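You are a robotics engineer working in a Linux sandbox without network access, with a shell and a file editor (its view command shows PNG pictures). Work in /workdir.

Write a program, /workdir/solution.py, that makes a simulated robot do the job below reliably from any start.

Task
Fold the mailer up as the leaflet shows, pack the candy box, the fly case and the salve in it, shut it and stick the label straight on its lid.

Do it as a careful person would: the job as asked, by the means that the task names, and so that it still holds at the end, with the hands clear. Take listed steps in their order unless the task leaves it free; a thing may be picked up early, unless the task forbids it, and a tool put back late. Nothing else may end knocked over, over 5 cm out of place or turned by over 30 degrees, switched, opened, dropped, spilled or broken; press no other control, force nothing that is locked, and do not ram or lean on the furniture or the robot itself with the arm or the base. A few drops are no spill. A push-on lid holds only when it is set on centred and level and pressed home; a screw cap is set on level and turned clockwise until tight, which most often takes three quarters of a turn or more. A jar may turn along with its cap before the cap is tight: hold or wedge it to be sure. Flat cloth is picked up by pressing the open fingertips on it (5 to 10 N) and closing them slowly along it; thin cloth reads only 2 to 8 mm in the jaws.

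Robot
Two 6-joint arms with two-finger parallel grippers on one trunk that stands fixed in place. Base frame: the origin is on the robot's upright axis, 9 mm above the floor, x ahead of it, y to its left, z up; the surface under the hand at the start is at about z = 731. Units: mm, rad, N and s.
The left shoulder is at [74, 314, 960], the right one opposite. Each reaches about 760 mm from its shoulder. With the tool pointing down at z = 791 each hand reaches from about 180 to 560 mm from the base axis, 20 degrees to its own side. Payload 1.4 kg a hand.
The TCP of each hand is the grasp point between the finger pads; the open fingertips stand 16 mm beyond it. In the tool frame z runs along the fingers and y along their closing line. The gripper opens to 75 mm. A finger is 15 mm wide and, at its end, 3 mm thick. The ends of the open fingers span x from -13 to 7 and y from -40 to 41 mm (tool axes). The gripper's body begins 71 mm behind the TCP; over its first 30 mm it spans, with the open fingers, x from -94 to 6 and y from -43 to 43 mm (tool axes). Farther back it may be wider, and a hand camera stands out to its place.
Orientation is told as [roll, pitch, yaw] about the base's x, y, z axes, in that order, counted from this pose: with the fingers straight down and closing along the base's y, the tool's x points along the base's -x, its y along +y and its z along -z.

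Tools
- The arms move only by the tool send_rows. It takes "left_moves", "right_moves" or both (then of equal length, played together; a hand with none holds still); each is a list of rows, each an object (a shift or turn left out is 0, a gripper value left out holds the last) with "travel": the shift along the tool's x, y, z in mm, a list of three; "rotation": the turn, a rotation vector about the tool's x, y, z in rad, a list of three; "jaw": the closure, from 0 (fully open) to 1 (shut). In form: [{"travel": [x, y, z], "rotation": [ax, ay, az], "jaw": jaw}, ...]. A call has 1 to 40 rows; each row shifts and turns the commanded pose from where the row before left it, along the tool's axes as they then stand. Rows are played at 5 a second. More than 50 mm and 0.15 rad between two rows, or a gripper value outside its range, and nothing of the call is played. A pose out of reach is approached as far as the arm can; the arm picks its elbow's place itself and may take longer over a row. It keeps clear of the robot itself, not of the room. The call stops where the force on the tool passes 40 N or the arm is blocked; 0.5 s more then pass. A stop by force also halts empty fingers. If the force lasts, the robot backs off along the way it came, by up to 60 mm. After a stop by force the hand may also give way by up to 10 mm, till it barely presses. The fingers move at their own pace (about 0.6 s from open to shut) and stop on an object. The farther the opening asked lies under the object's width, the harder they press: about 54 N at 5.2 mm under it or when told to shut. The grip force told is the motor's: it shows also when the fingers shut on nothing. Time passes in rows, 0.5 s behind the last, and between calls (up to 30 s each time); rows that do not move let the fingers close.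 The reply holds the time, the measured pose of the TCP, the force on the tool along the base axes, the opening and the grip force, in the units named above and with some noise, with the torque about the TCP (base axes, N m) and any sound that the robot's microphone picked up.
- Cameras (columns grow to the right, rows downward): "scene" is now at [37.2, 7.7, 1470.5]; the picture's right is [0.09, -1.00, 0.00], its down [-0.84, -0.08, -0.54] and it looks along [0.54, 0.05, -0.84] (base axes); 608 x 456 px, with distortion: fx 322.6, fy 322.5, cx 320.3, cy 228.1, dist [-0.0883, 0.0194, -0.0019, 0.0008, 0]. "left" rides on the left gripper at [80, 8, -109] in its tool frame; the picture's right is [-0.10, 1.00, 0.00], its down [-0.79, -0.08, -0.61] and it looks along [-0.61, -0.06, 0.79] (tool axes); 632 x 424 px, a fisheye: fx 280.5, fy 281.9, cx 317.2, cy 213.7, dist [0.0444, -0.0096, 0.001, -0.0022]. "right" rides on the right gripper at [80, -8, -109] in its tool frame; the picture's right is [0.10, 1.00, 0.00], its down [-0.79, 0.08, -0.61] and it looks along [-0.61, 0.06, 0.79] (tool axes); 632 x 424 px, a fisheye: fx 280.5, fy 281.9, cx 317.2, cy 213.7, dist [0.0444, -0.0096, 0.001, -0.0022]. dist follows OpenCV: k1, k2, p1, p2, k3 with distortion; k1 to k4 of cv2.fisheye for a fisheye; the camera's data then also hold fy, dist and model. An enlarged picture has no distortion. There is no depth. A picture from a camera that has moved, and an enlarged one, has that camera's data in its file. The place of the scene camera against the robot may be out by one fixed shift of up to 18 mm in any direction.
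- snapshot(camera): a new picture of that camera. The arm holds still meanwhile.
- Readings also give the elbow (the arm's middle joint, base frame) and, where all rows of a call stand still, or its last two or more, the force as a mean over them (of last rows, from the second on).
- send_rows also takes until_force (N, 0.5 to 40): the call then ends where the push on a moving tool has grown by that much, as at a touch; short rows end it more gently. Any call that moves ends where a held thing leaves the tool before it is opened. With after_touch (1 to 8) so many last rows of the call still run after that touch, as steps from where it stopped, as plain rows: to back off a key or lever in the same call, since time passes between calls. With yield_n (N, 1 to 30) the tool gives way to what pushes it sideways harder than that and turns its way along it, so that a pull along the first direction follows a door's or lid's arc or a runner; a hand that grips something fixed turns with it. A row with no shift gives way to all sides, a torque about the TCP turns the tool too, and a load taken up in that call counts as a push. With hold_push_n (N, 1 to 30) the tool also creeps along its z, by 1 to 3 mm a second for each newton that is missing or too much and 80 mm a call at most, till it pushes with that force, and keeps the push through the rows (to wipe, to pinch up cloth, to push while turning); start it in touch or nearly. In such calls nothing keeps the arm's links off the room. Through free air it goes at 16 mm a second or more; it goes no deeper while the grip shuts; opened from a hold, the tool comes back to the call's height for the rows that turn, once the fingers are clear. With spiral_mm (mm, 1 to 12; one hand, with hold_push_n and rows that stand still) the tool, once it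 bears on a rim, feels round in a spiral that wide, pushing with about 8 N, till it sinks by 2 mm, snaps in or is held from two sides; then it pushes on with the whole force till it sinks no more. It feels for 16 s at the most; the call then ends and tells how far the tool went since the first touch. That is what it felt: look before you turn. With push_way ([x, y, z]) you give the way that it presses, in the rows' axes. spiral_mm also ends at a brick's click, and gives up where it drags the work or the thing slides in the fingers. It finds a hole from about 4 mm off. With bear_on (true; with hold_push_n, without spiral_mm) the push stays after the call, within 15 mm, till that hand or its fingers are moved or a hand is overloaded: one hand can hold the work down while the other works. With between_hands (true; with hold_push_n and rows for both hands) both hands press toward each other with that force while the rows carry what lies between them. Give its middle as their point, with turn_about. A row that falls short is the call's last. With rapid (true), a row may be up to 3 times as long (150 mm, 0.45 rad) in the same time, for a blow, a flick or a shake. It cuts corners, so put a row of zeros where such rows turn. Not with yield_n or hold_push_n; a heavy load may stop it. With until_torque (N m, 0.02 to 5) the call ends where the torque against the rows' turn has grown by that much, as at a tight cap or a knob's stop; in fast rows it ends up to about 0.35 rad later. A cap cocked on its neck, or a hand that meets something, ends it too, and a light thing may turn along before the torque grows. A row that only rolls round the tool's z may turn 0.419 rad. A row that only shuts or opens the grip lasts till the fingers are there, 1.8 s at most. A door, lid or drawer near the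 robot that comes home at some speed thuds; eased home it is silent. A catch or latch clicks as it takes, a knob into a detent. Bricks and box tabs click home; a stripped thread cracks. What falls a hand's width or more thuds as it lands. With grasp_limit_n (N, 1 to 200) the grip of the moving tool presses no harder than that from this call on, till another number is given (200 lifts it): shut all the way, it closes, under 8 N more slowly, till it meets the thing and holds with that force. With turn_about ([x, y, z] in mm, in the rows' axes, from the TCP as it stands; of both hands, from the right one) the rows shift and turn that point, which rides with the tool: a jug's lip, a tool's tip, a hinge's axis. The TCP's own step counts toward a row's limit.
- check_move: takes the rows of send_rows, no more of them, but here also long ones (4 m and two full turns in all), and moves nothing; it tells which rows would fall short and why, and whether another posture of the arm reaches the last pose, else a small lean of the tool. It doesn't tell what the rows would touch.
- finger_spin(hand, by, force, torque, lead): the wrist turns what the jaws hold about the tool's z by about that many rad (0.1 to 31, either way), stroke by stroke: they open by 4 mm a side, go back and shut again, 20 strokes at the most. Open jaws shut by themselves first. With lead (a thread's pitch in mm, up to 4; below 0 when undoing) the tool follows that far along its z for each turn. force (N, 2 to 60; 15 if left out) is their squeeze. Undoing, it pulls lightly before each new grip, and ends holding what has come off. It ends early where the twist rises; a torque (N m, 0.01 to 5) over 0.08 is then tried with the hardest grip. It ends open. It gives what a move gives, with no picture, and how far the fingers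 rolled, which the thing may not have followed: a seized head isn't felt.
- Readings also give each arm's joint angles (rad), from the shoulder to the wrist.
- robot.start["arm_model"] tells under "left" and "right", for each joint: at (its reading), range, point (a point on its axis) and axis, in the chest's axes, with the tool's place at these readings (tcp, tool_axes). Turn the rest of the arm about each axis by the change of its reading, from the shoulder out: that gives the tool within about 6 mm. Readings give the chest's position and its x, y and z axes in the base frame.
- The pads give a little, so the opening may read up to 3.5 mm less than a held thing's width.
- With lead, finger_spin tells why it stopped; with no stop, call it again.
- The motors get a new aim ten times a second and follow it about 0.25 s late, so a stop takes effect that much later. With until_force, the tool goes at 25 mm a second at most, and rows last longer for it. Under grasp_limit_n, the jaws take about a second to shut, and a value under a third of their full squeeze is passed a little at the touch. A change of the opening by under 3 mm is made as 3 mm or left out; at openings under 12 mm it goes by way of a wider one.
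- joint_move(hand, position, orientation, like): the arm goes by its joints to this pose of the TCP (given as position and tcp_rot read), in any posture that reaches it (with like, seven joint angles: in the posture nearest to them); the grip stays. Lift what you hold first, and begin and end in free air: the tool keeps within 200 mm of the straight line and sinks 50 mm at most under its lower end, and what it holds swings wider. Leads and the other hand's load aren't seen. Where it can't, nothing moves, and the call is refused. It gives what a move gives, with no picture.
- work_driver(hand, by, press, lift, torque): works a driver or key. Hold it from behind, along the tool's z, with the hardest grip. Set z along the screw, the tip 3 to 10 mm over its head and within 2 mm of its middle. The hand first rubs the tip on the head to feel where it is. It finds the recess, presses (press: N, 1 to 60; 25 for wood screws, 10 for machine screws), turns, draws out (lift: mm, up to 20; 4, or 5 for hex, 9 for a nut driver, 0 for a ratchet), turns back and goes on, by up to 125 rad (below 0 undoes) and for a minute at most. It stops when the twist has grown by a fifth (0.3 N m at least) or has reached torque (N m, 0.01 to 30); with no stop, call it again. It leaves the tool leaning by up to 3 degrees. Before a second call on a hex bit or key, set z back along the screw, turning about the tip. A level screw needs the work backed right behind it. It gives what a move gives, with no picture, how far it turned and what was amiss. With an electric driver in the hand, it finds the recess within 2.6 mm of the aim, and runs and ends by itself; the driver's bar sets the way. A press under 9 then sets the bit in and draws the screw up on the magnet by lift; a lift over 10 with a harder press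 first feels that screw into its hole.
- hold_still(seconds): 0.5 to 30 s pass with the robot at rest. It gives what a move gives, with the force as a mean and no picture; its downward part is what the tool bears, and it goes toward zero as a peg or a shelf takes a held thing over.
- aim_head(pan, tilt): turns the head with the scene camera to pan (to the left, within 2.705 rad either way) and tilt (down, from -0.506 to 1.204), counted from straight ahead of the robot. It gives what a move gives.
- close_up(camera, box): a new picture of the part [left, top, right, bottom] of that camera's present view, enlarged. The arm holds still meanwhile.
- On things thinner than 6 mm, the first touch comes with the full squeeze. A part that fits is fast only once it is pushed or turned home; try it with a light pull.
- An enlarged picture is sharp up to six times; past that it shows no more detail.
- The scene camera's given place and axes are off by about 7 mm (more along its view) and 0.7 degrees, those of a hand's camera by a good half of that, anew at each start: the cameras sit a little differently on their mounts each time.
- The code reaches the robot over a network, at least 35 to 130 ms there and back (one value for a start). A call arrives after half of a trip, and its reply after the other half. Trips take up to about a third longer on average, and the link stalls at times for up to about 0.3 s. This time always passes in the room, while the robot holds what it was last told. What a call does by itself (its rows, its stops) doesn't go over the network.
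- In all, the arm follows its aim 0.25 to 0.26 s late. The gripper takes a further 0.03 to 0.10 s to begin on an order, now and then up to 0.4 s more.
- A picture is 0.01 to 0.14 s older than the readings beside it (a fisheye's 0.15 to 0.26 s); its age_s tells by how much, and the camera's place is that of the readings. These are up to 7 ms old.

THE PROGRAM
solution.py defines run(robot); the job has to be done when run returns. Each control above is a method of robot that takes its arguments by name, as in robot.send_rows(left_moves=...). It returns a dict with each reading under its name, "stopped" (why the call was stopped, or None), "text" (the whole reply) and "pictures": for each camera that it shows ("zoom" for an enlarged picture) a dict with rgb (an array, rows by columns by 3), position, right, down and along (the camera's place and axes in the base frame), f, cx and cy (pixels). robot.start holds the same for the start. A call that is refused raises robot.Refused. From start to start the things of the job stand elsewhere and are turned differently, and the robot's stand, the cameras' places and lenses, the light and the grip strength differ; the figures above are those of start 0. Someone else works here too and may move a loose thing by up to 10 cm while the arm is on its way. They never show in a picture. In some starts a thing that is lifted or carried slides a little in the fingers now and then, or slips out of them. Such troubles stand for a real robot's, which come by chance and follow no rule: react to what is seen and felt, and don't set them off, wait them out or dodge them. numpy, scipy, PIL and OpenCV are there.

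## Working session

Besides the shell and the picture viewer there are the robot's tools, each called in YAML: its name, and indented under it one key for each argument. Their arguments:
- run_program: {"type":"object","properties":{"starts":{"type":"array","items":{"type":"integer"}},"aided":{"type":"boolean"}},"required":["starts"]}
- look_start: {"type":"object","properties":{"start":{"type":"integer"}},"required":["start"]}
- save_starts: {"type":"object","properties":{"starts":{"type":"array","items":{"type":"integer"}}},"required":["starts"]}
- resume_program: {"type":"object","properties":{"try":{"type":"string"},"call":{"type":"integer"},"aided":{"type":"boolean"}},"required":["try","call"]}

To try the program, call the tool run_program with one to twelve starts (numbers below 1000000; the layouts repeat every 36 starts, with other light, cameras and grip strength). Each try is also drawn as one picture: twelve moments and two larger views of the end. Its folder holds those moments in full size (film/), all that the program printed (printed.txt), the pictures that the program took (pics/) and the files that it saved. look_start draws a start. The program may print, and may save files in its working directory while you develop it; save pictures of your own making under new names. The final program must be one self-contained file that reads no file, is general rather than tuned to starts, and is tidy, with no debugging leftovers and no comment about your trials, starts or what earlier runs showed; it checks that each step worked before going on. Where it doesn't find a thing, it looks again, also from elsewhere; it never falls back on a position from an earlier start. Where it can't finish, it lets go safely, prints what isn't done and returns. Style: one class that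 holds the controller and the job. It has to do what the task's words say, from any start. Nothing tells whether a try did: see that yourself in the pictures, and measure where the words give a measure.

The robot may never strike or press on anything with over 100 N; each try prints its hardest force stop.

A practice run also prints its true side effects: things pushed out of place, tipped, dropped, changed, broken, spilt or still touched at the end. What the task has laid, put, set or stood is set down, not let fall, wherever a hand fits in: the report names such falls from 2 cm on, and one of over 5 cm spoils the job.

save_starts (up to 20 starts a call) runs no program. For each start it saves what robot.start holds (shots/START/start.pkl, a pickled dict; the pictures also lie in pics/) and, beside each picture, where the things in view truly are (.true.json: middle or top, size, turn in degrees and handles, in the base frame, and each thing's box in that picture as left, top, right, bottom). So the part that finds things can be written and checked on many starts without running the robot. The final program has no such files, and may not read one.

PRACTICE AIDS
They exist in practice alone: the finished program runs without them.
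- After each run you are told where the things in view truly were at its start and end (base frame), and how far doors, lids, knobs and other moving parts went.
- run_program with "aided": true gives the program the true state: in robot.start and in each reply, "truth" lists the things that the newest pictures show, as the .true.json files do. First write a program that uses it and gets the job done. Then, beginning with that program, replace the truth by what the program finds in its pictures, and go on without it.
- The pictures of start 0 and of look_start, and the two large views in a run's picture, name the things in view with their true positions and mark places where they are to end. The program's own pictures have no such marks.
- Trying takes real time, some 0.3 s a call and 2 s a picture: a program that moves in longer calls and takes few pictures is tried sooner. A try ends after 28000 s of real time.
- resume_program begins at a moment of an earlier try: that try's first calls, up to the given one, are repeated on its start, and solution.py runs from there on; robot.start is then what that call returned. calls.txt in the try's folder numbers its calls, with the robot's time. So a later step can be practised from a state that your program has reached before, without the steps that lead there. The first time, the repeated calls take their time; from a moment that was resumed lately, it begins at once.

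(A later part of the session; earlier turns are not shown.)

```bash
cd /workdir && head -c 28000 c4.py
```

```text
    # Making room

    def drawbacks(self, places, needs):
        """How badly each of these frames of the mailer suits work with these needs."""
        room, least, angle = needs
        balls = np.array([np.c_[put(T, room[:, :3]), room[:, 3]] for T in places])
        centres = np.array([T[:3, 3] for T in places])
        stretch = np.max([np.linalg.norm((centres - self.arm[h]["point"][0])[:, :2], axis=1) for h in HANDS], 0)
        lacks = [25 - self.clearance(balls, mailer=False), 105 - put(inv(self.table), centres)[:, 0], *0.3 * (least - centres[:, :2]).T,
                 0.2 * (stretch - 500), [abs(heading(T) - angle) for T in places]]
        return shortfall(lacks)

    def best_place(self, needs):
        places = [frame([x, y, self.box[2, 3]], turn(UP, needs[2] + a))
                  for x in range(380, 485, 8) for y in range(-200, 241, 8) for a in (-12, -6, 0, 6)]
        return places[np.argmin(self.drawbacks(places, needs))]

    def slide(self, goal):
        """One stroke of two fingertips that takes the flat blank toward a frame."""
        def merit(hand, track, tilt):
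            room = min(15, *(self.room(hand, self.pose(hand, p, tilt)) for p in track[::2]))
            overhang = max(25 - self.inset(put(self.work, track * [1, SIDE[hand], 1])).min(), 0)
            return track[:, 1].min() + 5 * room - 10 * overhang - 10 * SLIDE_TILTS.index(tilt)

        def feasible(hand, track, tilt):
            """To push, the soft arm is aimed below the track and ahead on it."""
            aims = np.vstack([track[0], track[1:] + 35 * unit(np.diff(track, axis=0) + 1e-6)]) - 12 * UP
            return self.reaches(hand, [self.pose(hand, p, tilt) for p in (track[0] + 110 * UP, *aims)])
        start = put(self.box, MIDDLE)
        shift, angle = put(goal, MIDDLE) - start, np.clip(heading(inv(self.box) @ goal), -45, 45)
        places = [frame(t * shift) @ about(start, UP, t * angle) @ self.box for t in (0, 0.1, 0.4, 0.7, 1)]
        self.work = frame(start + shift / 2 + 1.5 * UP)
        tracks, tilts = {}, {}
        for h in HANDS:
            ways = np.stack([put(inv(self.work) @ T, SPOTS) for T in places], 1) * [1, SIDE[h], 1]
            rated = [(merit(h, way, tilt), way, tilt) for way in ways if way[:, 1].mean() > 60 for tilt in SLIDE_TILTS]
            rated.sort(key=lambda choice: -choice[0])
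            good = [choice[1:] for choice in rated if choice[0] > rated[0][0] - 80]
            tracks[h], tilts[h] = next((choice for choice in good if feasible(h, *choice)), good[0])
            self.note('stroke', h, [c[1] is tracks[h] and c[2] == tilts[h] for c in rated].index(True), len(good), tilts[h])
        self.rub(tracks, tilts)
        self.box = places[-1]

    def slide_to(self, goal, slack):
        """Stroke after stroke, till the blank is there or has twice failed to move."""
        idle = 0
        for _ in range(7):
            before = self.box
            if idle == 2 or apart(before, goal) < slack:
                return
            self.attempt({}, self.slide, goal)
            idle += apart(before, self.box) < 4

    def turning_spot(self):
        """The nearest place for the blank's middle at which it can turn right round."""
        start = put(self.box, MIDDLE)
        spots = start + np.mgrid[-120:121:10, -120:121:10, :1].reshape(3, -1).T
        gaps = self.clearance(np.c_[spots, np.full(len(spots), 230)][:, None], robot=False)
        lacks = [15 - gaps, 150 - put(inv(self.table), spots)[:, 0], 60 - self.inset(spots), 350 - spots[:, 0],
                 0.1 * np.linalg.norm(spots - start, axis=1)]
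        return spots[shortfall(lacks).argmin()]

    def place_blank(self):
        """Turn the blank where there is room for that, and slide it to where both hands can work on it."""
        goal = self.best_place(FOR_BLANK)
        route = [goal]
        if abs(heading(inv(self.box) @ goal)) > 40:
            spot = self.turning_spot()
            route = [frame(spot, T[:3, :3]) @ inv(frame(MIDDLE)) for T in (self.box, goal)] + route
        middles = [T @ frame(MIDDLE) for T in [self.box] + route]
        swept = np.vstack([put(between(A, B, t), RIM[::4] - MIDDLE) for A, B in zip(middles, middles[1:]) for t in steps(0, 1, 0.05)])
        for name in GOODS:
            for _ in range(3):
                thing = self.find(name)
                if np.abs(put(inv(thing), swept)[:, :2] / (np.array(PATCHES[name][0]) / 2 + 15)).max(1).min() > 1:
                    break
                self.attempt({}, self.drag, name, thing, swept)
        for stop in route:
            self.slide_to(stop, 18 if stop is goal else 35)
        if self.drawbacks([self.box], FOR_BLANK)[0] > self.drawbacks([goal], FOR_BLANK)[0] + 30:
            raise RuntimeError("the blank does not slide to its place")

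    def shift(self, goal):
        """Take the mailer by its finished left side and slide it to a frame."""
        grip, tilt = (-22, 90, 42), (0, 0, 38)
        self.come("left", [(-45, 120, 130), (-30, 90, 75), grip], tilt, jaw=36)
        self.go("left", grip, tilt, jaw=0, rest=4, grasp_limit_n=18)
        self.box = self.work = goal
        self.go("left", grip, tilt, speed=60)
        self.go("left", grip, tilt, jaw=30, rest=2, grasp_limit_n=200)

    def place_box(self, needs):
        goal = self.best_place(needs)
        for _ in range(2):
            if np.subtract(*self.drawbacks([self.box, goal], needs)) > 7:
                self.attempt({}, self.shift, goal)

    def drag(self, name, thing, taken):
        """Drag a thing with a fingertip to the nearest handy spot that is clear of the other things and of these points."""
        start, others = thing[:3, 3], [self.find(other)[:3, 3] for other in GOODS if other != name and other not in self.packed]
        shifts = np.mgrid[-240:241:20, -240:241:20, :1].reshape(3, -1).T
        shifts = shifts[np.linalg.norm(shifts, axis=1) > 25]
        spots, way = start + shifts, start + np.array([0.35, 0.7, 1])[:, None] * shifts[:, None]
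        lacks = [70 - self.inset(spots), put(inv(self.leaflet), spots)[:, 1] - 340, 0.3 * (np.abs(spots[:, 0] - 400) - 90),
                 80 - cKDTree(taken).query(spots)[0], 55 - self.clearance(np.dstack([way, 0 * way[..., 0]]), robot=False),
                 0.1 * np.linalg.norm(shifts, axis=1)]
        lacks += [0.5 * ((70, 70, 105) - np.linalg.norm(way - other, axis=2)).max(1) for other in others]
        shifts = shifts[shortfall(lacks).argsort()[:200]]
        shift = next((s for s in shifts if self.grip_on(name, frame(s) @ thing, 28) is not None), shifts[0])
        self.work = frame([*start[:2], self.box[2, 3] + 15.5])
        tilts = [(yaw, inward, ahead) for yaw in (0, 50, 100, 140) for inward in (0, -20, 20) for ahead in (0, -20, 20, 35)]
        paths = {tilt: [self.pose("left", p, tilt) for p in (110 * UP, -10 * UP, shift)] for tilt in tilts}
        tilts.sort(key=lambda tilt: np.abs(tilt).sum() / 50 - min(30, *(self.room("left", pose) for pose in paths[tilt][1:])))
        tilt = next((tilt for tilt in tilts if self.reaches("left", paths[tilt])), tilts[0])
        self.note('drag', name, start[:2], shift[:2], tilt)
        self.rub({"left": np.outer([0, 0.1, 0.6, 1], shift)}, {"left": tilt})

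    # Packing

    def grip_on(self, name, thing, margin):
        """The left hand's best grip across a thing that lies on the table, or None if there is no room for one."""
        foot = frame([*thing[:2, 3], self.box[2, 3] - 1.5], thing[:3, :3])
        grips = [foot @ frame(axes=turn(UP, a)) @ GRIP for a in range(0, 360, 30 if name == "salve" else 180)]
        twists = [abs(heading(G @ frame(axes=DOWN)) + 40) for G in grips]
        for grip in (grips[k] for k in np.argsort(twists) if twists[k] < 115):
            path = [frame(z * UP) @ grip for z in (80, 40, 0)]
            path = [between(self.goal["left"], path[0], t) for t in (0.25, 0.5, 0.75)] + path
            if all(self.room("left", pose) > margin for pose in path) and self.reaches("left", path):
                return grip
        return None

    def take(self, name, thing, grip):
        """Grip a thing on the table, after a last look from close by."""
        for _ in range(3):
            self.move({"left": frame(80 * UP) @ grip}, 200, {"left": 75}, rest=1)
            seen = self.patch_near(self.hand_view("left"), name, thing[:3, 3], 160)
            before, thing = thing, thing if seen is None else frame(seen[:3, 3], (thing if name == "salve" else seen)[:3, :3])
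            self.note('hand sees', name, seen is not None, (thing - before)[:2, 3], round(heading(thing) - heading(before)))
            grip = self.grip_on(name, thing, 7)
            if grip is None:
                raise RuntimeError(f"there is no room to grip the {name}")
            if np.linalg.norm((thing - before)[:3, 3]) < 15:
                break
        self.move({"left": frame(25 * UP) @ grip}, 120, {"left": GOODS[name][0] + 24})
        self.settle("left")
        self.move({"left": grip}, 50)
        self.move({}, jaw={"left": 0}, rest=4, grasp_limit_n=12)
        return grip

    def pack(self, name, thing, grip):
        """Carry a thing round the lid's wing and set it down in the mailer, or else back where it lay."""
        def over(x, y, z):
            return self.box @ frame((x, y, z + 0.13 * width), turn(UP, -90) @ turn([1, 0, 0], 15)) @ GRIP

        def carry(*path):
            if abs(self.opening("left") - width) > 8:
                raise RuntimeError(f"the {name} is not in the jaws")
            self.move({"left": list(path)}, 150)
            way.extend(path)
        width, (x, y, z) = GOODS[name]
        way = [self.take(name, thing, grip)]
        try:
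            carry(frame(45 * UP) @ way[0])
            carry(max((over(-35, out, 45) for out in (230, 270, 310, 350)),
                      key=lambda stop: min(25, *(self.room("left", between(way[1], stop, t)) for t in steps(0, 1, 0.3)))))
            self.survey({})
            carry(over(-25, 165, 85), over(x - 22, y, 80), over(x - 4, y, z + 20))
            self.settle("left")
            self.move({"left": over(x, y, z)}, 40, push={"left": -UP})
            if self.tool("left")[2, 3] > self.goal["left"][2, 3] + 14:
                raise RuntimeError(f"the {name} does not go down into the mailer")
        except RuntimeError:
            if self.opening("left") > 8:
                self.move({"left": way[::-1]}, 100)
            raise
        self.move({}, jaw={"left": width + 12}, rest=3, grasp_limit_n=200)
        self.move({"left": [over(x - 18, y, z + 70), over(x - 50, y + 60, z + 120)]}, 150)

    def pack_all(self):
        self.packing = True
        for name, (_, place) in GOODS.items():
            for count in range(1, 9):
                self.place_box(FOR_RIGHT)
                thing = self.find(name)
                grip = self.grip_on(name, thing, 15)
                if grip is None or count % 3 == 0:
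                    self.attempt({}, self.drag, name, thing, put(self.box, RIM[RIM_PANEL == 0]))
                    continue
                self.attempt({}, self.pack, name, thing, grip)
                seen = self.patch_near(self.look(self.box[:3, 3], 90), name, self.box[:3, 3], 100, place[2] + 1.5, 20)
                if seen is not None and np.all(np.abs(put(inv(self.box), seen[:3, 3])[:2]) < (30, 60)):
                    self.packed.append(name)
                    break
            else:
                raise RuntimeError(f"the {name} does not get into the mailer")
        self.packing = False

    # Shutting

    def clamp(self, hand):
        """Hold the mailer down by a side."""
        self.come(hand, [(-40, 150, 120), (-30, 92, 75), (-18, 90, 43)], CLAMP_TILT, jaw=40)
        self.go(hand, (-18, 90, 43), CLAMP_TILT, jaw=0, rest=4, grasp_limit_n=18)
        self.go(hand, (-18, 90, 43), CLAMP_TILT, push=-14 * UP)

    def unclamp(self, hand):
        self.go(hand, (-18, 90, 43), CLAMP_TILT)
        self.go(hand, (-18, 90, 43), CLAMP_TILT, jaw=30, rest=2, grasp_limit_n=200)
        self.go(hand, [(-30, 92, 75), (-45, 170, 130)], [CLAMP_TILT, (0, 0, 30)])

    def fold_wing(self, hand):
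        def arc(e):
            c, s = np.cos(np.radians(e)), np.sin(np.radians(e))
            return np.array([55 - 35 * s + 5 * c, 82.2 + 35 * c + 8 * s, 108])

        def tilt(e):
            return 90, 50, np.interp(e, [0, 60], [5, 20])
        self.clamp(OTHER[hand])
        self.come(hand, [(20, 180, 150), (78, 160, 140), (75, 117, 108)], tilt(0))
        self.bend(hand, arc, [0, 20, 40, 60], tilt, 1, 6)
        self.bend(hand, arc, [75, 90, 105, 125, 145, 160], tilt, 3, 8)
        self.wait(6)
        self.go(hand, [(15, 55, 110), (-6, 80, 112), (-10, 150, 150)], tilt(150))
        self.unclamp(OTHER[hand])

    def fold_tuck(self):
        """Pinch the tuck flap's right end; bearing down on the mailer, fold first the flap and then the lid with it.

        A lid that is too far down for the flap to go in is first raised again, while the left hand holds the mailer."""
        def grip(lid, tuck, out=0.0):
            folded = about([53, 0, 58], [0, -1, 0], lid) @ about([53, 0, 158], [0, -1, 0], tuck)
            return self.box @ folded @ inv(self.box) @ self.pose("right", (53, 54 + out, 202), (90, 87 - 0.2 * out, 0), CORNER)
        lid, tuck = self.folds["lid"] + self.folds["back"] - 90, self.folds["tuck"]
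        self.move({"right": grip(lid, tuck, 70)}, 220, {"right": 44})
        self.move({"right": grip(lid, tuck)}, 80)
        self.settle("right")
        self.move({}, jaw={"right": 0}, rest=3)
        with suppress(RuntimeError):
            if lid > 30:
                self.come("left", [(-50, 150, 130), (-36, 90, 70)], (70, 45, 30), CORNER)
                self.go("left", (-36, 89, 60), (70, 45, 30), CORNER, 30, -7 * UP)
                angles = steps(lid, -5)
                pulls = [3.5 * turn([0, -1, 0], a)[:, 0] for a in angles]
                self.move({"right": [grip(a, tuck) for a in angles]}, 60, push={"right": pulls}, rest=25)
                lid = 0
            self.move({"right": [grip(lid, tuck)] + [grip(0, t) for t in steps(tuck, 114)]}, 80, push={"right": -6 * UP}, rest=12)
            self.withdraw("left")
            self.move({"right": [grip(a, 102 - a) for a in (10, 22, 34)]}, 80, push={"right": np.outer([-4.5, -3.5, -2.8], UP)})
        self.move({"right": grip(18, 62)}, 80)
        self.move({}, jaw={"right": 30}, rest=2)
        self.move({"right": grip(18, 60, 70)}, 100)

    def steer_tuck(self):
        """One fingertip on the lid and one on the tuck flap steer the flap in; the right hand backs the mailer."""
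        back = (90, 52, 0)

        def fork(a, t, push, backing=0.0, up=0.0, speed=70):
            lid = about([52, 0, 58], [0, -1, 0], a)
            near = put(lid @ about([52, 0, 157.5], [0, -1, 0], t), (54, 12, 197.5))
            ahead, _, rise = (put(lid, (54, 12, 138)) - near) * (1, 1, 2**0.5)
            jaw = np.hypot(ahead, rise)
            pose = self.pose("left", near + up * UP, (90 + np.degrees(np.arctan2(rise, ahead)), 45, 0), (7, -jaw / 2, TIP))
            self.move({"left": pose}, speed, {"left": jaw}, {"left": push, "right": (-backing, 0, 0)})
            return near[0] - self.tip("left", (7, -jaw / 2, TIP))[0]
        lid, tuck = self.folds["lid"] + self.folds["back"] - 90, self.folds["tuck"]
        self.come("right", [(20, 170, 150), (70, 130, 130), (72, 108, 92)], back)
        self.go("left", (-40, 110, 220), (60, 35, 10), speed=220)
        fork(lid, tuck, 0 * UP, up=25, speed=120)
        self.settle("left")
        for a, t, push in ((lid + 3, tuck, (0, 0, -0.5)), (36, 68, (0, 0, -1.5)), (47, 75, (1, 0, -2))):
            fork(max(a, lid), max(t, tuck), push)
        if self.tool("left")[2, 3] > self.goal["left"][2, 3] + 30:
            raise RuntimeError("the lid does not come down")
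        self.go("right", [(70, 16, 84), (68, -8, 42)], back)
        self.go("right", (60, -8, 42), back, speed=30)
        force = 1.8
        for a, t in ((50, 87), (50, 98), (51, 108), (54, 112), (66, 110)):
            lag = fork(a, t, (force, 0, -2), max(0, force - 1.2)) + max(self.tip("right")[0] - 62, 0)
            force = np.clip(force + 0.8 * lag / sum(self.give(h, (1, 0, 0)) for h in HANDS), 0, 5)
        self.move({"left": self.pose("left", (-20, -10, 78), (105, 45, 0), FAR_TIP), "right": self.pose("right", (75, 16, 72), back)},
                  60, {"left": 44}, {"left": -4 * UP})
        self.go("right", [(65, 50, 110), (30, 190, 140)], back)

    def shut_lid(self):
        tilt = (85, 35, 0)
        if self.folds["lid"] < 64:
            self.steer_tuck()
        else:
            self.come("left", [(-30, 60, 170), (-25, 0, 115)], tilt, FAR_TIP, 44)
        self.go("left", (-28, 0, 60), tilt, FAR_TIP, 40, -8 * UP)
        self.wait(10 if self.tip("left", FAR_TIP)[2] < 68 else 0.5)
        self.go("left", [(-28, 0, 68), (-70, 20, 110), (-70, 200, 140)], tilt, FAR_TIP)

    def shut(self):
        for _ in range(4):
            if self.folds["lid"] < 25:
                for hand, needs in zip(HANDS, (FOR_LEFT, FOR_RIGHT)):
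                    if self.folds[hand + " wing"] < 82:
                        self.place_box(needs)
                        self.achieve(hand + " wing", 82, {hand + " wing": 95}, self.fold_wing, hand)
                self.place_box(FOR_TUCK)
                self.achieve("tuck", 50, {"tuck": 60, "lid": 14}, self.fold_tuck)
            elif 42 < self.folds["lid"] < 64:
                self.attempt({"tuck": 60, "lid": 25}, self.fold_tuck)
            self.attempt(SHUT, self.shut_lid)
            if self.folds["lid"] > 84:
                return
        raise RuntimeError("the lid does not shut")

    # The label

    @staticmethod
    def label_grip(side, swing, label, forth=0.0, up=0.0, ahead=55):
        """The right hand's pinch on the near end of a label: its camera to one side, its fingers swung to the left."""
        spot = frame((-22 - swing / 11, -swing / 6, 0), turn(UP, swing))
        return label @ spot @ frame([forth, 0, up], lean(90 * side, 0, ahead)) @ frame([2, 0, -TIP])

    def plan_label(self):
        """The side and swing of a pinch that the wrist can make at both ends, and by how much the mailer has to be turned for it."""
        def ease(side, swing, angle):
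            lid = self.box @ frame(axes=turn(UP, angle - 3)) @ frame(LABEL_PLACE)
            places = (self.feeder, -33, 7), (self.feeder, 0, 6), (self.feeder, 20, 85), (lid, 6, 35)
            room = min(12, *(self.room("right", self.label_grip(side, swing, *place)) for place in places))
            return room + side / 2 - swing / 8 - angle / 3
        return max(product((1, -1), range(0, 76, 15), (0, 10, 20, 30)), key=lambda choice: ease(*choice))

    def turn_box(self, angle):
        """Turn the shut mailer with a fingertip on each side."""
        self.work = self.box @ frame(60 * UP)
        tracks = {h: np.array([turn(UP, t * angle * SIDE[h]) @ (0, 80, 0) for t in (0, 0.1, 0.5, 1)]) for h in HANDS}
        self.rub(tracks, dict.fromkeys(HANDS, SLIDE_TILTS[0]))
        self.box = self.box @ frame(axes=turn(UP, angle))

    def stick_label(self, side, swing):
        """Peel the label off its feeder, after a last look from close by, and lay it on the lid."""
        grip = partial(self.label_grip, side, swing)
        self.move({"right": grip(self.feeder, -30, 70)}, 200, {"right": 30}, rest=1)
        seen = find_patch(self.hand_view("right"), "label", frame(self.feeder[:3, 3]), (160, 160), by_size=True)
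        self.note('hand sees label', None if seen is None else (put(inv(self.feeder), seen[:3, 3]), round(heading(inv(self.feeder) @ seen), 1)))
        label = self.feeder if seen is None else seen
        if np.linalg.norm((label - self.feeder)[:3, 3]) > 30:
            raise RuntimeError("the feeder has been moved")
        self.move({"right": grip(label, -33, 3 + swing / 25)}, 120)
        self.settle("right")
        self.move({"right": grip(label, 0, 1.5 + swing / 25)}, 50)
        self.settle("right")
        self.move({"right": grip(label, 0, 5)}, 50)
        with suppress(RuntimeError):
            self.move({}, jaw={"right": 0}, rest=3)
        self.move({"right": [grip(label, *peel) for peel in ((0, 6), (4, 20), (17, 43), (22, 85))]}, 30, {"right": 0})
        self.anchor()
        self.lay_label(side, swing)

    def lay_label(self, side, swing):
        """Lay the pinched label on the lid from its far end on, and let go once the other hand has pinned it."""
        def sloping(slope, ahead, more=0.0):
            length = put(inv(grip(np.eye(4), 0, 0, 90)), (37.5, 30, 0))[2] - TIP + 4
            return grip(target, length * (1 - np.cos(np.radians(slope))) - 4, length * np.sin(np.radians(slope)) + more, ahead)
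        grip = partial(self.label_grip, side, swing)
        self.work = self.box @ frame(LABEL_PLACE)
        self.move({"right": grip(self.work, 0, 85, 70)}, 120, {"right": 0}, rest=2)
        held = self.tool("right") @ inv(grip(np.eye(4), 0, 0, 90 + LABEL_DROOP))
        pic = self.look(held[:3, 3], 70)
        slid = find_patch({**pic, "T": pic["T"] @ held}, "label", np.eye(4), (85, 85))
        self.note("held", None if slid is None else (slid[:2, 3], round(heading(slid), 1)))
        self.keep("held", held=held)  # DEV
        # A label that is pinched at a slant turns a little, both as the jaws tilt it and as it is laid down.
        slid = frame(axes=turn(UP, 5.5 * np.sin(np.radians(2 * swing)))) if slid is None else slid
        target = self.work @ frame(axes=turn(UP, -swing / 30)) @ inv(slid)
        self.move({"right": sloping(35, 55, 45)}, 120)
        self.go("left", (10, 80, 50), (90, 55, 5), speed=200, jaw=0)
        self.move({"right": sloping(35, 55, 8)}, 50)
        self.settle("right")
        self.move({"right": [sloping(*way) for way in ((35, 55), (25, 60), (14, 65), (5, 67))]}, 30)
        self.dab(15, 0)
        lower = frame([0, -10 * side, 0])
        self.move({"right": grip(target, -4, 5, 67) @ lower}, 30, {"right": 20}, rest=2)
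        self.move({"right": [grip(target, -24, 4, 66) @ lower, grip(target, -42, 7, 62) @ lower]}, 20)
        self.move({"right": grip(target, -40, 60)}, 120)
        self.go("left", [(15, 0, 8), (5, 60, 60)], DAB_TILT, CORNER)

    def dab(self, x, y):
        self.go("left", [(x, y + 5, 22), (x, y, 8)], DAB_TILT, CORNER, jaw=0)
        self.go("left", (x, y, -2), DAB_TILT, CORNER, 30, -6 * UP, rest=3)

    def smooth_label(self, label):
        self.work = frame(label[:3, 3], self.box[:3, :3])
        self.go("left", (0, 60, 70), DAB_TILT, CORNER, 220)
        for x, y in ((0, 0), (-27, 0), (-28, 20), (0, 21), (28, 20), (28, -20), (0, -21), (-28, -20)):
            self.dab(x, y)
            self.go("left", (x, y, 12), DAB_TILT, CORNER, 60)

    def label_on_lid(self):
        top = put(self.box, 60 * UP)
        return self.patch_near(self.look(top, 90), "label", top, 130, -13.5)

    def label(self):
        for count in range(6):
            self.feeder = self.find("label")
            side, swing, angle = self.plan_label()
            self.note('label by', str(side), swing, angle)
            if angle and count < 3:
                self.attempt(SHUT, self.turn_box, angle)
                continue
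            self.attempt(SHUT, self.stick_label, side, swing)
            label, spot = self.label_on_lid(), self.feeder[:3, 3]
            # A label that is neither on the lid nor on the feeder still clings to a finger.
            if label is None and self.patch_near(self.look(spot, 160), "label", spot, 160) is None:
                self.attempt(SHUT, self.lay_label, side, swing)
                label = self.label_on_lid()
            if label is not None:
                break
        else:
            raise RuntimeError("the label does not get onto the lid")
        skew = heading(inv(self.box) @ label)
        self.note("label", put(inv(self.box), label[:3, 3]), round(skew, 1))
        self.attempt(SHUT, self.smooth_label, label)
        self.achieve("lid", 84, SHUT, self.shut_lid)
        if abs(skew) > 8:
            raise RuntimeError("the label sticks askew")

    # The whole job

    def prepare(self):
        self.find_blank()
        self.find_room()
        for hand in HANDS:
            if not any(self.calibrate(hand) for _ in range(3)):
                raise RuntimeError(f"the {hand} hand's camera does not make out the blank")
        self.recentre()
        self.find_room()
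        self.feeder = self.find("label")
        self.place_blank()

    def fold_up(self):
        self.fold_walls()
        self.fold_side("left")
        self.place_box(FOR_EARS)
        self.fold_side("right")

    def do_job(self):
        stages = {"laying the blank ready": self.prepare, "folding it up": self.fold_up, "packing": self.pack_all,
                  "shutting the lid": self.shut, "sticking the label on": self.label}
        try:
            for name in list(stages):
                stages[name]()
                del stages[name]
        except (RuntimeError, self.robot.Refused) as trouble:
            print(f"Stopped, as {trouble}. Not done: {', '.join(stages)}.")
            with suppress(RuntimeError, self.robot.Refused):
                self.let_go()
        else:
            print("The mailer is folded, packed, shut and labelled.")


def run(robot):
    Packer(robot).do_job()
```

```bash
cd /workdir && cat base.py card.py vis.py
```

```text
import re
from contextlib import suppress
from functools import partial
from itertools import product

import numpy as np
import cv2
from scipy.optimize import least_squares
from scipy.spatial import cKDTree
from scipy.spatial.transform import Rotation as Rot

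DOWN = np.diag([-1.0, 1.0, -1.0])
HANDS = ("left", "right")
TIP = 16.0


def unit(v):
    v = np.asarray(v, float)
    return v / np.linalg.norm(v, axis=-1, keepdims=True)


def turn(axis, degrees):
    return cv2.Rodrigues(unit(axis) * np.radians(degrees))[0]


def frame(place=(0, 0, 0), axes=None):
    T = np.eye(4)
    T[:3, 3] = place
    if axes is not None:
        T[:3, :3] = axes
    return T


def small(x):
    """The frame for a shift and a rotation vector."""
    return frame(x[:3], cv2.Rodrigues(np.array(x[3:6], float))[0])


def rotvec(R):
    return Rot.from_matrix(R[:3, :3]).as_rotvec()


def inv(T):
    return frame(-T[:3, :3].T @ T[:3, 3], T[:3, :3].T)


def put(T, points):
    return np.asarray(points, float) @ T[:3, :3].T + T[:3, 3]


def about(point, axis, degrees):
    R = turn(axis, degrees)
    return frame(np.asarray(point, float) - R @ point, R)


def between(A, B, t):
    R = cv2.Rodrigues(rotvec(A[:3, :3].T @ B[:3, :3]) * t)[0]
    return frame(A[:3, 3] + t * (B[:3, 3] - A[:3, 3]), A[:3, :3] @ R)


def camera_frame(pic):
    return frame(pic["position"], Rot.from_matrix(np.array([pic["right"], pic["down"], pic["along"]]).T).as_matrix())


def project(pic, points):
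    """Pixels of points that are given in the camera's frame."""
    x, y, z = np.moveaxis(np.asarray(points, float), -1, 0)
    k = pic.get("dist")
    if pic.get("model") == "fisheye":
        r = np.maximum(np.hypot(x, y), 1e-9)
        a = np.minimum(np.arctan2(r, z), 1.5)
        s = a * (1 + k[0] * a**2 + k[1] * a**4 + k[2] * a**6 + k[3] * a**8) / r
        u, v = x * s, y * s
    else:
        u, v = x / np.maximum(z, 1.0), y / np.maximum(z, 1.0)
        if k is not None:
            q = u * u + v * v
            s = 1 + k[0] * q + k[1] * q * q + k[4] * q**3
            u, v = (u * s + 2 * k[2] * u * v + k[3] * (q + 2 * u * u),
                    v * s + k[2] * (q + 2 * v * v) + 2 * k[3] * u * v)
    return np.stack([pic["cx"] + pic["f"] * u, pic["cy"] + pic.get("fy", pic["f"]) * v], -1)


def sample(image, pixels):
    p = np.asarray(pixels, np.float32)
    out = cv2.remap(image, p.reshape(-1, p.shape[-2], 2), None, cv2.INTER_LINEAR)
    return out.reshape(p.shape[:-1] + image.shape[2:])


JOINTS = [0, 1, 3, 4, 5, 6]
STRAIGHTEST_ELBOW = 0.5


def arm_model(start, hand):
    m = start["arm_model"][hand]
    chest = np.array(start["chest position"])
    limits = np.array(m["range"])[JOINTS]
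    limits[2, 0] = STRAIGHTEST_ELBOW
    return dict(error=np.zeros((5, 6)), at=np.array(m["at"])[JOINTS], range=limits,
                point=np.array(m["point"])[JOINTS] + chest, axis=unit(np.array(m["axis"])[JOINTS]),
                tool=frame(m["tcp"] + chest, Rot.from_matrix(np.array(m["tool_axes"]).T).as_matrix()))


def forward(arm, q):
    """The tool's frame, its Jacobian and the joints' places."""
    T = np.eye(4)
    axes, points = [], []
    for p, a, angle in zip(arm["point"], arm["axis"], q - arm["at"]):
        axes.append(T[:3, :3] @ a)
        points.append(put(T, p))
        R = cv2.Rodrigues(a * angle)[0]
        T = T @ frame(p - R @ p, R)
    T = T @ arm["tool"]
    axes, points = np.array(axes), np.array(points)
    return T, np.vstack([np.cross(axes, T[:3, 3] - points).T, axes.T]), points


def weight_torques(T, J, points):
    """About what the arm's own weight puts on each joint, in N m."""
    masses = [(1, 1.5, points[1:3].mean(0)), (2, 1.0, points[2:4].mean(0)), (3, 0.45, points[4]),
              (4, 0.4, points[5]), (5, 0.7, put(T, [-40, 0, -90]))]
    torques = np.zeros(6)
    for last, mass, centre in masses:
        lever = centre - points
        torques[:last + 1] += 0.0098 * mass * (J[4] * lever[:, 0] - J[3] * lever[:, 1])[:last + 1]
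    return torques


FLEX = np.array([1.5, 1.0, 1.5, 5, 5, 5]) / 1000
PLAY = 0.003


def true_tool(arm, q, push=None, error=None):
    """Where the tool really is at the motor angles q: base, joint zeros, sag and play corrected."""
    e = arm["error"] if error is None else error
    T, J, points = forward(arm, q)
    g = weight_torques(T, J, points)
    q = q + e[1] + e[2] * g + e[3] * np.tanh(g / 0.1)
    if push is not None:
        load = -J[:3].T @ push / 1000
        q = q + FLEX * load + PLAY * (np.tanh((g + load) / 0.1) - np.tanh(g / 0.1))
    return small(e[0]) @ forward(arm, q)[0]


def inverse(arm, goal, q):
    """Joint angles near q for a tool frame, and by how much they miss it. Short of reach, the tool leans."""
    weight = np.array([1, 1, 1, 30, 30, 30.0])
    low, high = arm["range"].T
    for _ in range(40):
        T, J, _ = forward(arm, q)
        miss = weight * np.r_[goal[:3, 3] - T[:3, 3], cv2.Rodrigues(goal[:3, :3] @ T[:3, :3].T)[0].ravel()]
        J = J * weight[:, None]
        for _ in range(2):
            step = np.linalg.solve(J.T @ J + 2 * np.eye(6), J.T @ miss)
            J = J * np.where(step > 0, q < high, q > low)
        q = np.clip(q + step * min(1, 0.4 / (np.abs(step).max() + 1e-9)), low, high)
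        if np.abs(step).max() < 0.001:
            break
    return q, float(np.linalg.norm(miss))


def string(a, b, radius, count):
    return np.c_[np.linspace(a, b, count), np.full(count, radius)]


HAND_BALLS = np.vstack([string([-44, 0, -100], [-44, 0, -166], 33, 4), string([-10, 0, -118], [65, 0, -118], 8, 6),
                        [[86, 0, -118, 20]], string([-3, 0, 8], [-8, 0, -60], 9, 6), string([-3, 0, 8], [-78, 0, -62], 9, 8)]
                       + [string([x, -33, -78], [x, 33, -78], 13, 4) for x in (-4, -30, -58, -84)])


def arm_balls(arm, q):
    """Balls (x, y, z, radius) that fill the hand, the wrist and the forearm."""
    T, J, points = forward(arm, q)
    hub = put(T, [-44, 0, -166])
    out = unit(points[4] - hub)
    balls = np.vstack([np.c_[put(T, HAND_BALLS[:, :3]), HAND_BALLS[:, 3]], string(points[2], points[3], 45, 7),
                       string(hub + 40 * out, hub + 72 * out, 36, 2), string(points[3], hub + 40 * out, 38, 3)])
    balls[:, :3] = put(true_tool(arm, q) @ inv(T), balls[:, :3])
    return balls
def across(x, angle):
    """The fold about a crease that runs across the mailer at x."""
    return about([x, 0, 0], [0, -np.sign(x), 0], angle)


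def alongside(y, angle):
    """The fold about a crease that runs along the mailer at y."""
    return about([0, y, 0], [np.sign(y), 0, 0], angle)


def both_halves(half):
    return half + [(x, -y) for x, y in half[::-1] if y]


# The blank's panels in its own frame (x toward the lid, y to the left): parent, fold, crease and outline.
PANELS = {
    "base": (None, None, 0, both_halves([(-51.5, 93.3), (51.5, 93.3)])),
    "front": ("base", across, -51.5, both_halves([(-98.5, 0), (-100.5, 6.5), (-104.5, 10), (-109, 11.3), (-109, 90), (-51.5, 90)])),
    "back": ("base", across, 51.5, both_halves([(51.5, 90), (109.6, 90)])),
    "lid": ("back", across, 109.6, both_halves([(109.6, 82.2), (209.1, 82.2)])),
    "tuck": ("lid", across, 209.1, both_halves([(209.1, 76.7), (241, 76.7), (248.5, 75.2), (255, 71), (259.3, 64.5), (260.8, 56.7)])),
}
for side, s in (("left", 1), ("right", -1)):
    for name, parent, crease, outline in [
            ("front ear", "front", 90, [(-107, 90), (-105.5, 113), (-91.5, 136.5), (-58.5, 136.5), (-55, 133), (-55, 90)]),
            ("back ear", "back", 90, [(55, 90), (55, 133), (58.5, 136.5), (91.5, 136.5), (105.5, 113), (107, 90)]),
            ("wing", "lid", 82.2, [(111.5, 82.2), (116, 94.5), (124, 106), (133, 115), (146, 125), (156, 130), (185.5, 130), (202, 82.2)]),
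            ("outer", "base", 93.3, [(-52.5, 93.3), (-52.5, 151.3), (52.5, 151.3), (52.5, 93.3)]),
            ("top", side + " outer", 151.3, [(-48.5, 151.3), (-48.5, 158.2), (48.5, 158.2), (48.5, 151.3)]),
            ("inner", side + " top", 158.2, [(-48.5, 158.2), (-45, 213.5), (45, 213.5), (48.5, 158.2)])]:
        PANELS[side + " " + name] = (parent, alongside, s * crease, [(x, s * y) for x, y in outline[::s]])
HALF_OUTLINE = [(-98.5, 0), (-100.5, 6.5), (-104.5, 10), (-109, 11.3), (-109, 90), (-107, 92), (-105.5, 113),
                (-91.5, 136.5), (-58.5, 136.5), (-55, 133), (-52.5, 135), (-52.5, 151.3), (-48.5, 152), (-45, 213.5),
                (45, 213.5), (48.5, 152), (52.5, 151.3), (52.5, 135), (55, 133), (58.5, 136.5), (91.5, 136.5),
                (105.5, 113), (107, 92), (111.5, 82.2), (116, 94.5), (124, 106), (133, 115), (146, 125), (156, 130),
                (185.5, 130), (202, 82.2), (209.1, 82.2), (209.5, 76.7), (241, 76.7), (248.5, 75.2), (255, 71),
                (259.3, 64.5), (260.8, 56.7)]
OUTLINE = np.array(HALF_OUTLINE + [(x, -y) for x, y in HALF_OUTLINE[:0:-1]], float)


def along_edges(polygon, spacing=5.0):
    """Points on the longer edges of a clockwise polygon, with their outward normals."""
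    points, normals = [], []
    for a, b in zip(polygon, np.roll(polygon, -1, 0)):
        length = np.linalg.norm(b - a)
        n = int((length - 2) / spacing)
        for t in (np.arange(n) + 1) / (n + 1):
            points.append([*(a + t * (b - a)), 0])
            normals.append([(a[1] - b[1]) / length, (b[0] - a[0]) / length, 0])
    return np.array(points), np.array(normals)


def greenness(pic):
    if "green" not in pic:
        rgb = cv2.GaussianBlur(pic["rgb"].astype(np.float32), (0, 0), 0.7)
        pic["green"] = (rgb[..., 1] - rgb[..., 0]) / (rgb[..., 1] + rgb[..., 0] + 20)
    return pic["green"]


def find_edges(pic, T, points, normals, reach):
    """Where green gives way to wood near the projected points: pixels, normals, which were found."""
    P = put(T, points)
    p = project(pic, P)
    t = unit(project(pic, put(T, points + np.cross(normals, [0, 0, 1]))) - p + 1e-9)
    n = np.c_[t[:, 1], -t[:, 0]]
    n *= np.sign(np.sum(n * (project(pic, put(T, points + normals)) - p), 1))[:, None]
    s = np.arange(-reach - 3, reach + 3.1, 0.5)
    g = sample(greenness(pic), p[:, None] + s[:, None] * n[:, None])
    inside, outside = g[:, :-12], g[:, 12:]
    score = (g[:, 4:-8] - g[:, 8:-4]) * (inside > 0.06) * (outside < -0.025)
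    k = np.argmax(score * (1 - 0.3 * np.abs(s[6:-6]) / reach), 1)
    i = np.arange(len(p))
    window = g[i[:, None], k[:, None] + np.arange(13)]
    share = (window - window[:, -1:]) / np.maximum(window[:, :1] - window[:, -1:], 1e-3)
    offset = s[k] + 0.5 * (np.clip(share, 0, 1).sum(1) - 0.5)
    return p + offset[:, None] * n, n, (score[i, k] > 0.05) & (unit(P)[:, 2] > 0.45)


def fit_outline(pic, T, reaches=(25, 15, 8, 4, 3)):
    """The flat blank's frame in the camera's, from a guess T; also how many edge points agree."""
    points, normals = along_edges(OUTLINE)
    points[:, 2] = np.where(np.sum((inv(T)[:3, 3] - points) * normals, 1) > 0, 0.0, 1.5)
    x = np.zeros(6)
    for reach in reaches:
        q, n, ok = find_edges(pic, small(x) @ T, points, normals, reach)

        def miss(x):
            d = np.sum((project(pic, put(small(x) @ T, points[ok])) - q[ok]) * n[ok], 1)
            return np.r_[d, x[:3] / 15, x[3:] / 0.08]
        fit = least_squares(miss, x, loss="cauchy", f_scale=reach / 4, x_scale=[1, 1, 1, .005, .005, .005])
        x = fit.x
    return small(x) @ T, int(np.sum(np.abs(fit.fun[:-6]) < 1)), int(ok.sum())


def match_outline(pic, T, yaws, span):
    """A rough frame of the flat blank in the plane z = 0 of the frame T, as the camera has it."""
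    cell = 5.0
    ticks = np.arange(-span - 300, span + 301, cell)
    x, y = np.meshgrid(ticks, ticks)
    P = put(T, np.dstack([x, y, 0 * x]))
    g = sample(greenness(pic), project(pic, P)) * (unit(P)[..., 2] > 0.5)
    seen = (g > 0.08).astype(np.float32) - (g < -0.04)
    best = (-np.inf, None)
    for yaw in yaws:
        R = turn([0, 0, 1], yaw)
        shape = np.zeros((121, 121), np.float32)
        cv2.fillPoly(shape, [np.round(OUTLINE @ R[:2, :2].T / cell + 60).astype(np.int32)], 1)
        shape = 2 * shape - cv2.dilate(shape, np.ones((13, 13)))
        _, score, _, (i, j) = cv2.minMaxLoc(cv2.matchTemplate(seen, shape, cv2.TM_CCORR))
        if score > best[0]:
            best = (score, frame([i * cell - span, j * cell - span, 0], R))
    return T @ best[1]


def find_fingertips(pics, guesses):
    """The pixels of the two open fingertips: the top ends of what looks alike in all of a hand's pictures."""
    greens = np.array([greenness(pic) for pic in pics])
    tint = greens.std(0) + np.abs(greens - np.median(greens[:, 360:400, 280:360], (1, 2), keepdims=True)).mean(0)
    du, dv = np.meshgrid(np.arange(-30, 30, 0.25), np.arange(-25, 45, 0.25))
    tips = []
    for u, v in project(pics[0], guesses):
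        patch = sample(tint, np.dstack([u + du, v + dv]))
        dark = patch < (np.percentile(patch[-60:], 15) + np.median(patch[:100, 80:160])) / 2
        _, labels, stats, _ = cv2.connectedComponentsWithStats(dark.astype(np.uint8))
        finger = labels == 1 + np.argmax(stats[1:, 4])
        top = dv[finger].min()
        tips.append([u + du[finger & (dv < top + 2.5)].mean(), v + top])
    return np.array(tips)
```

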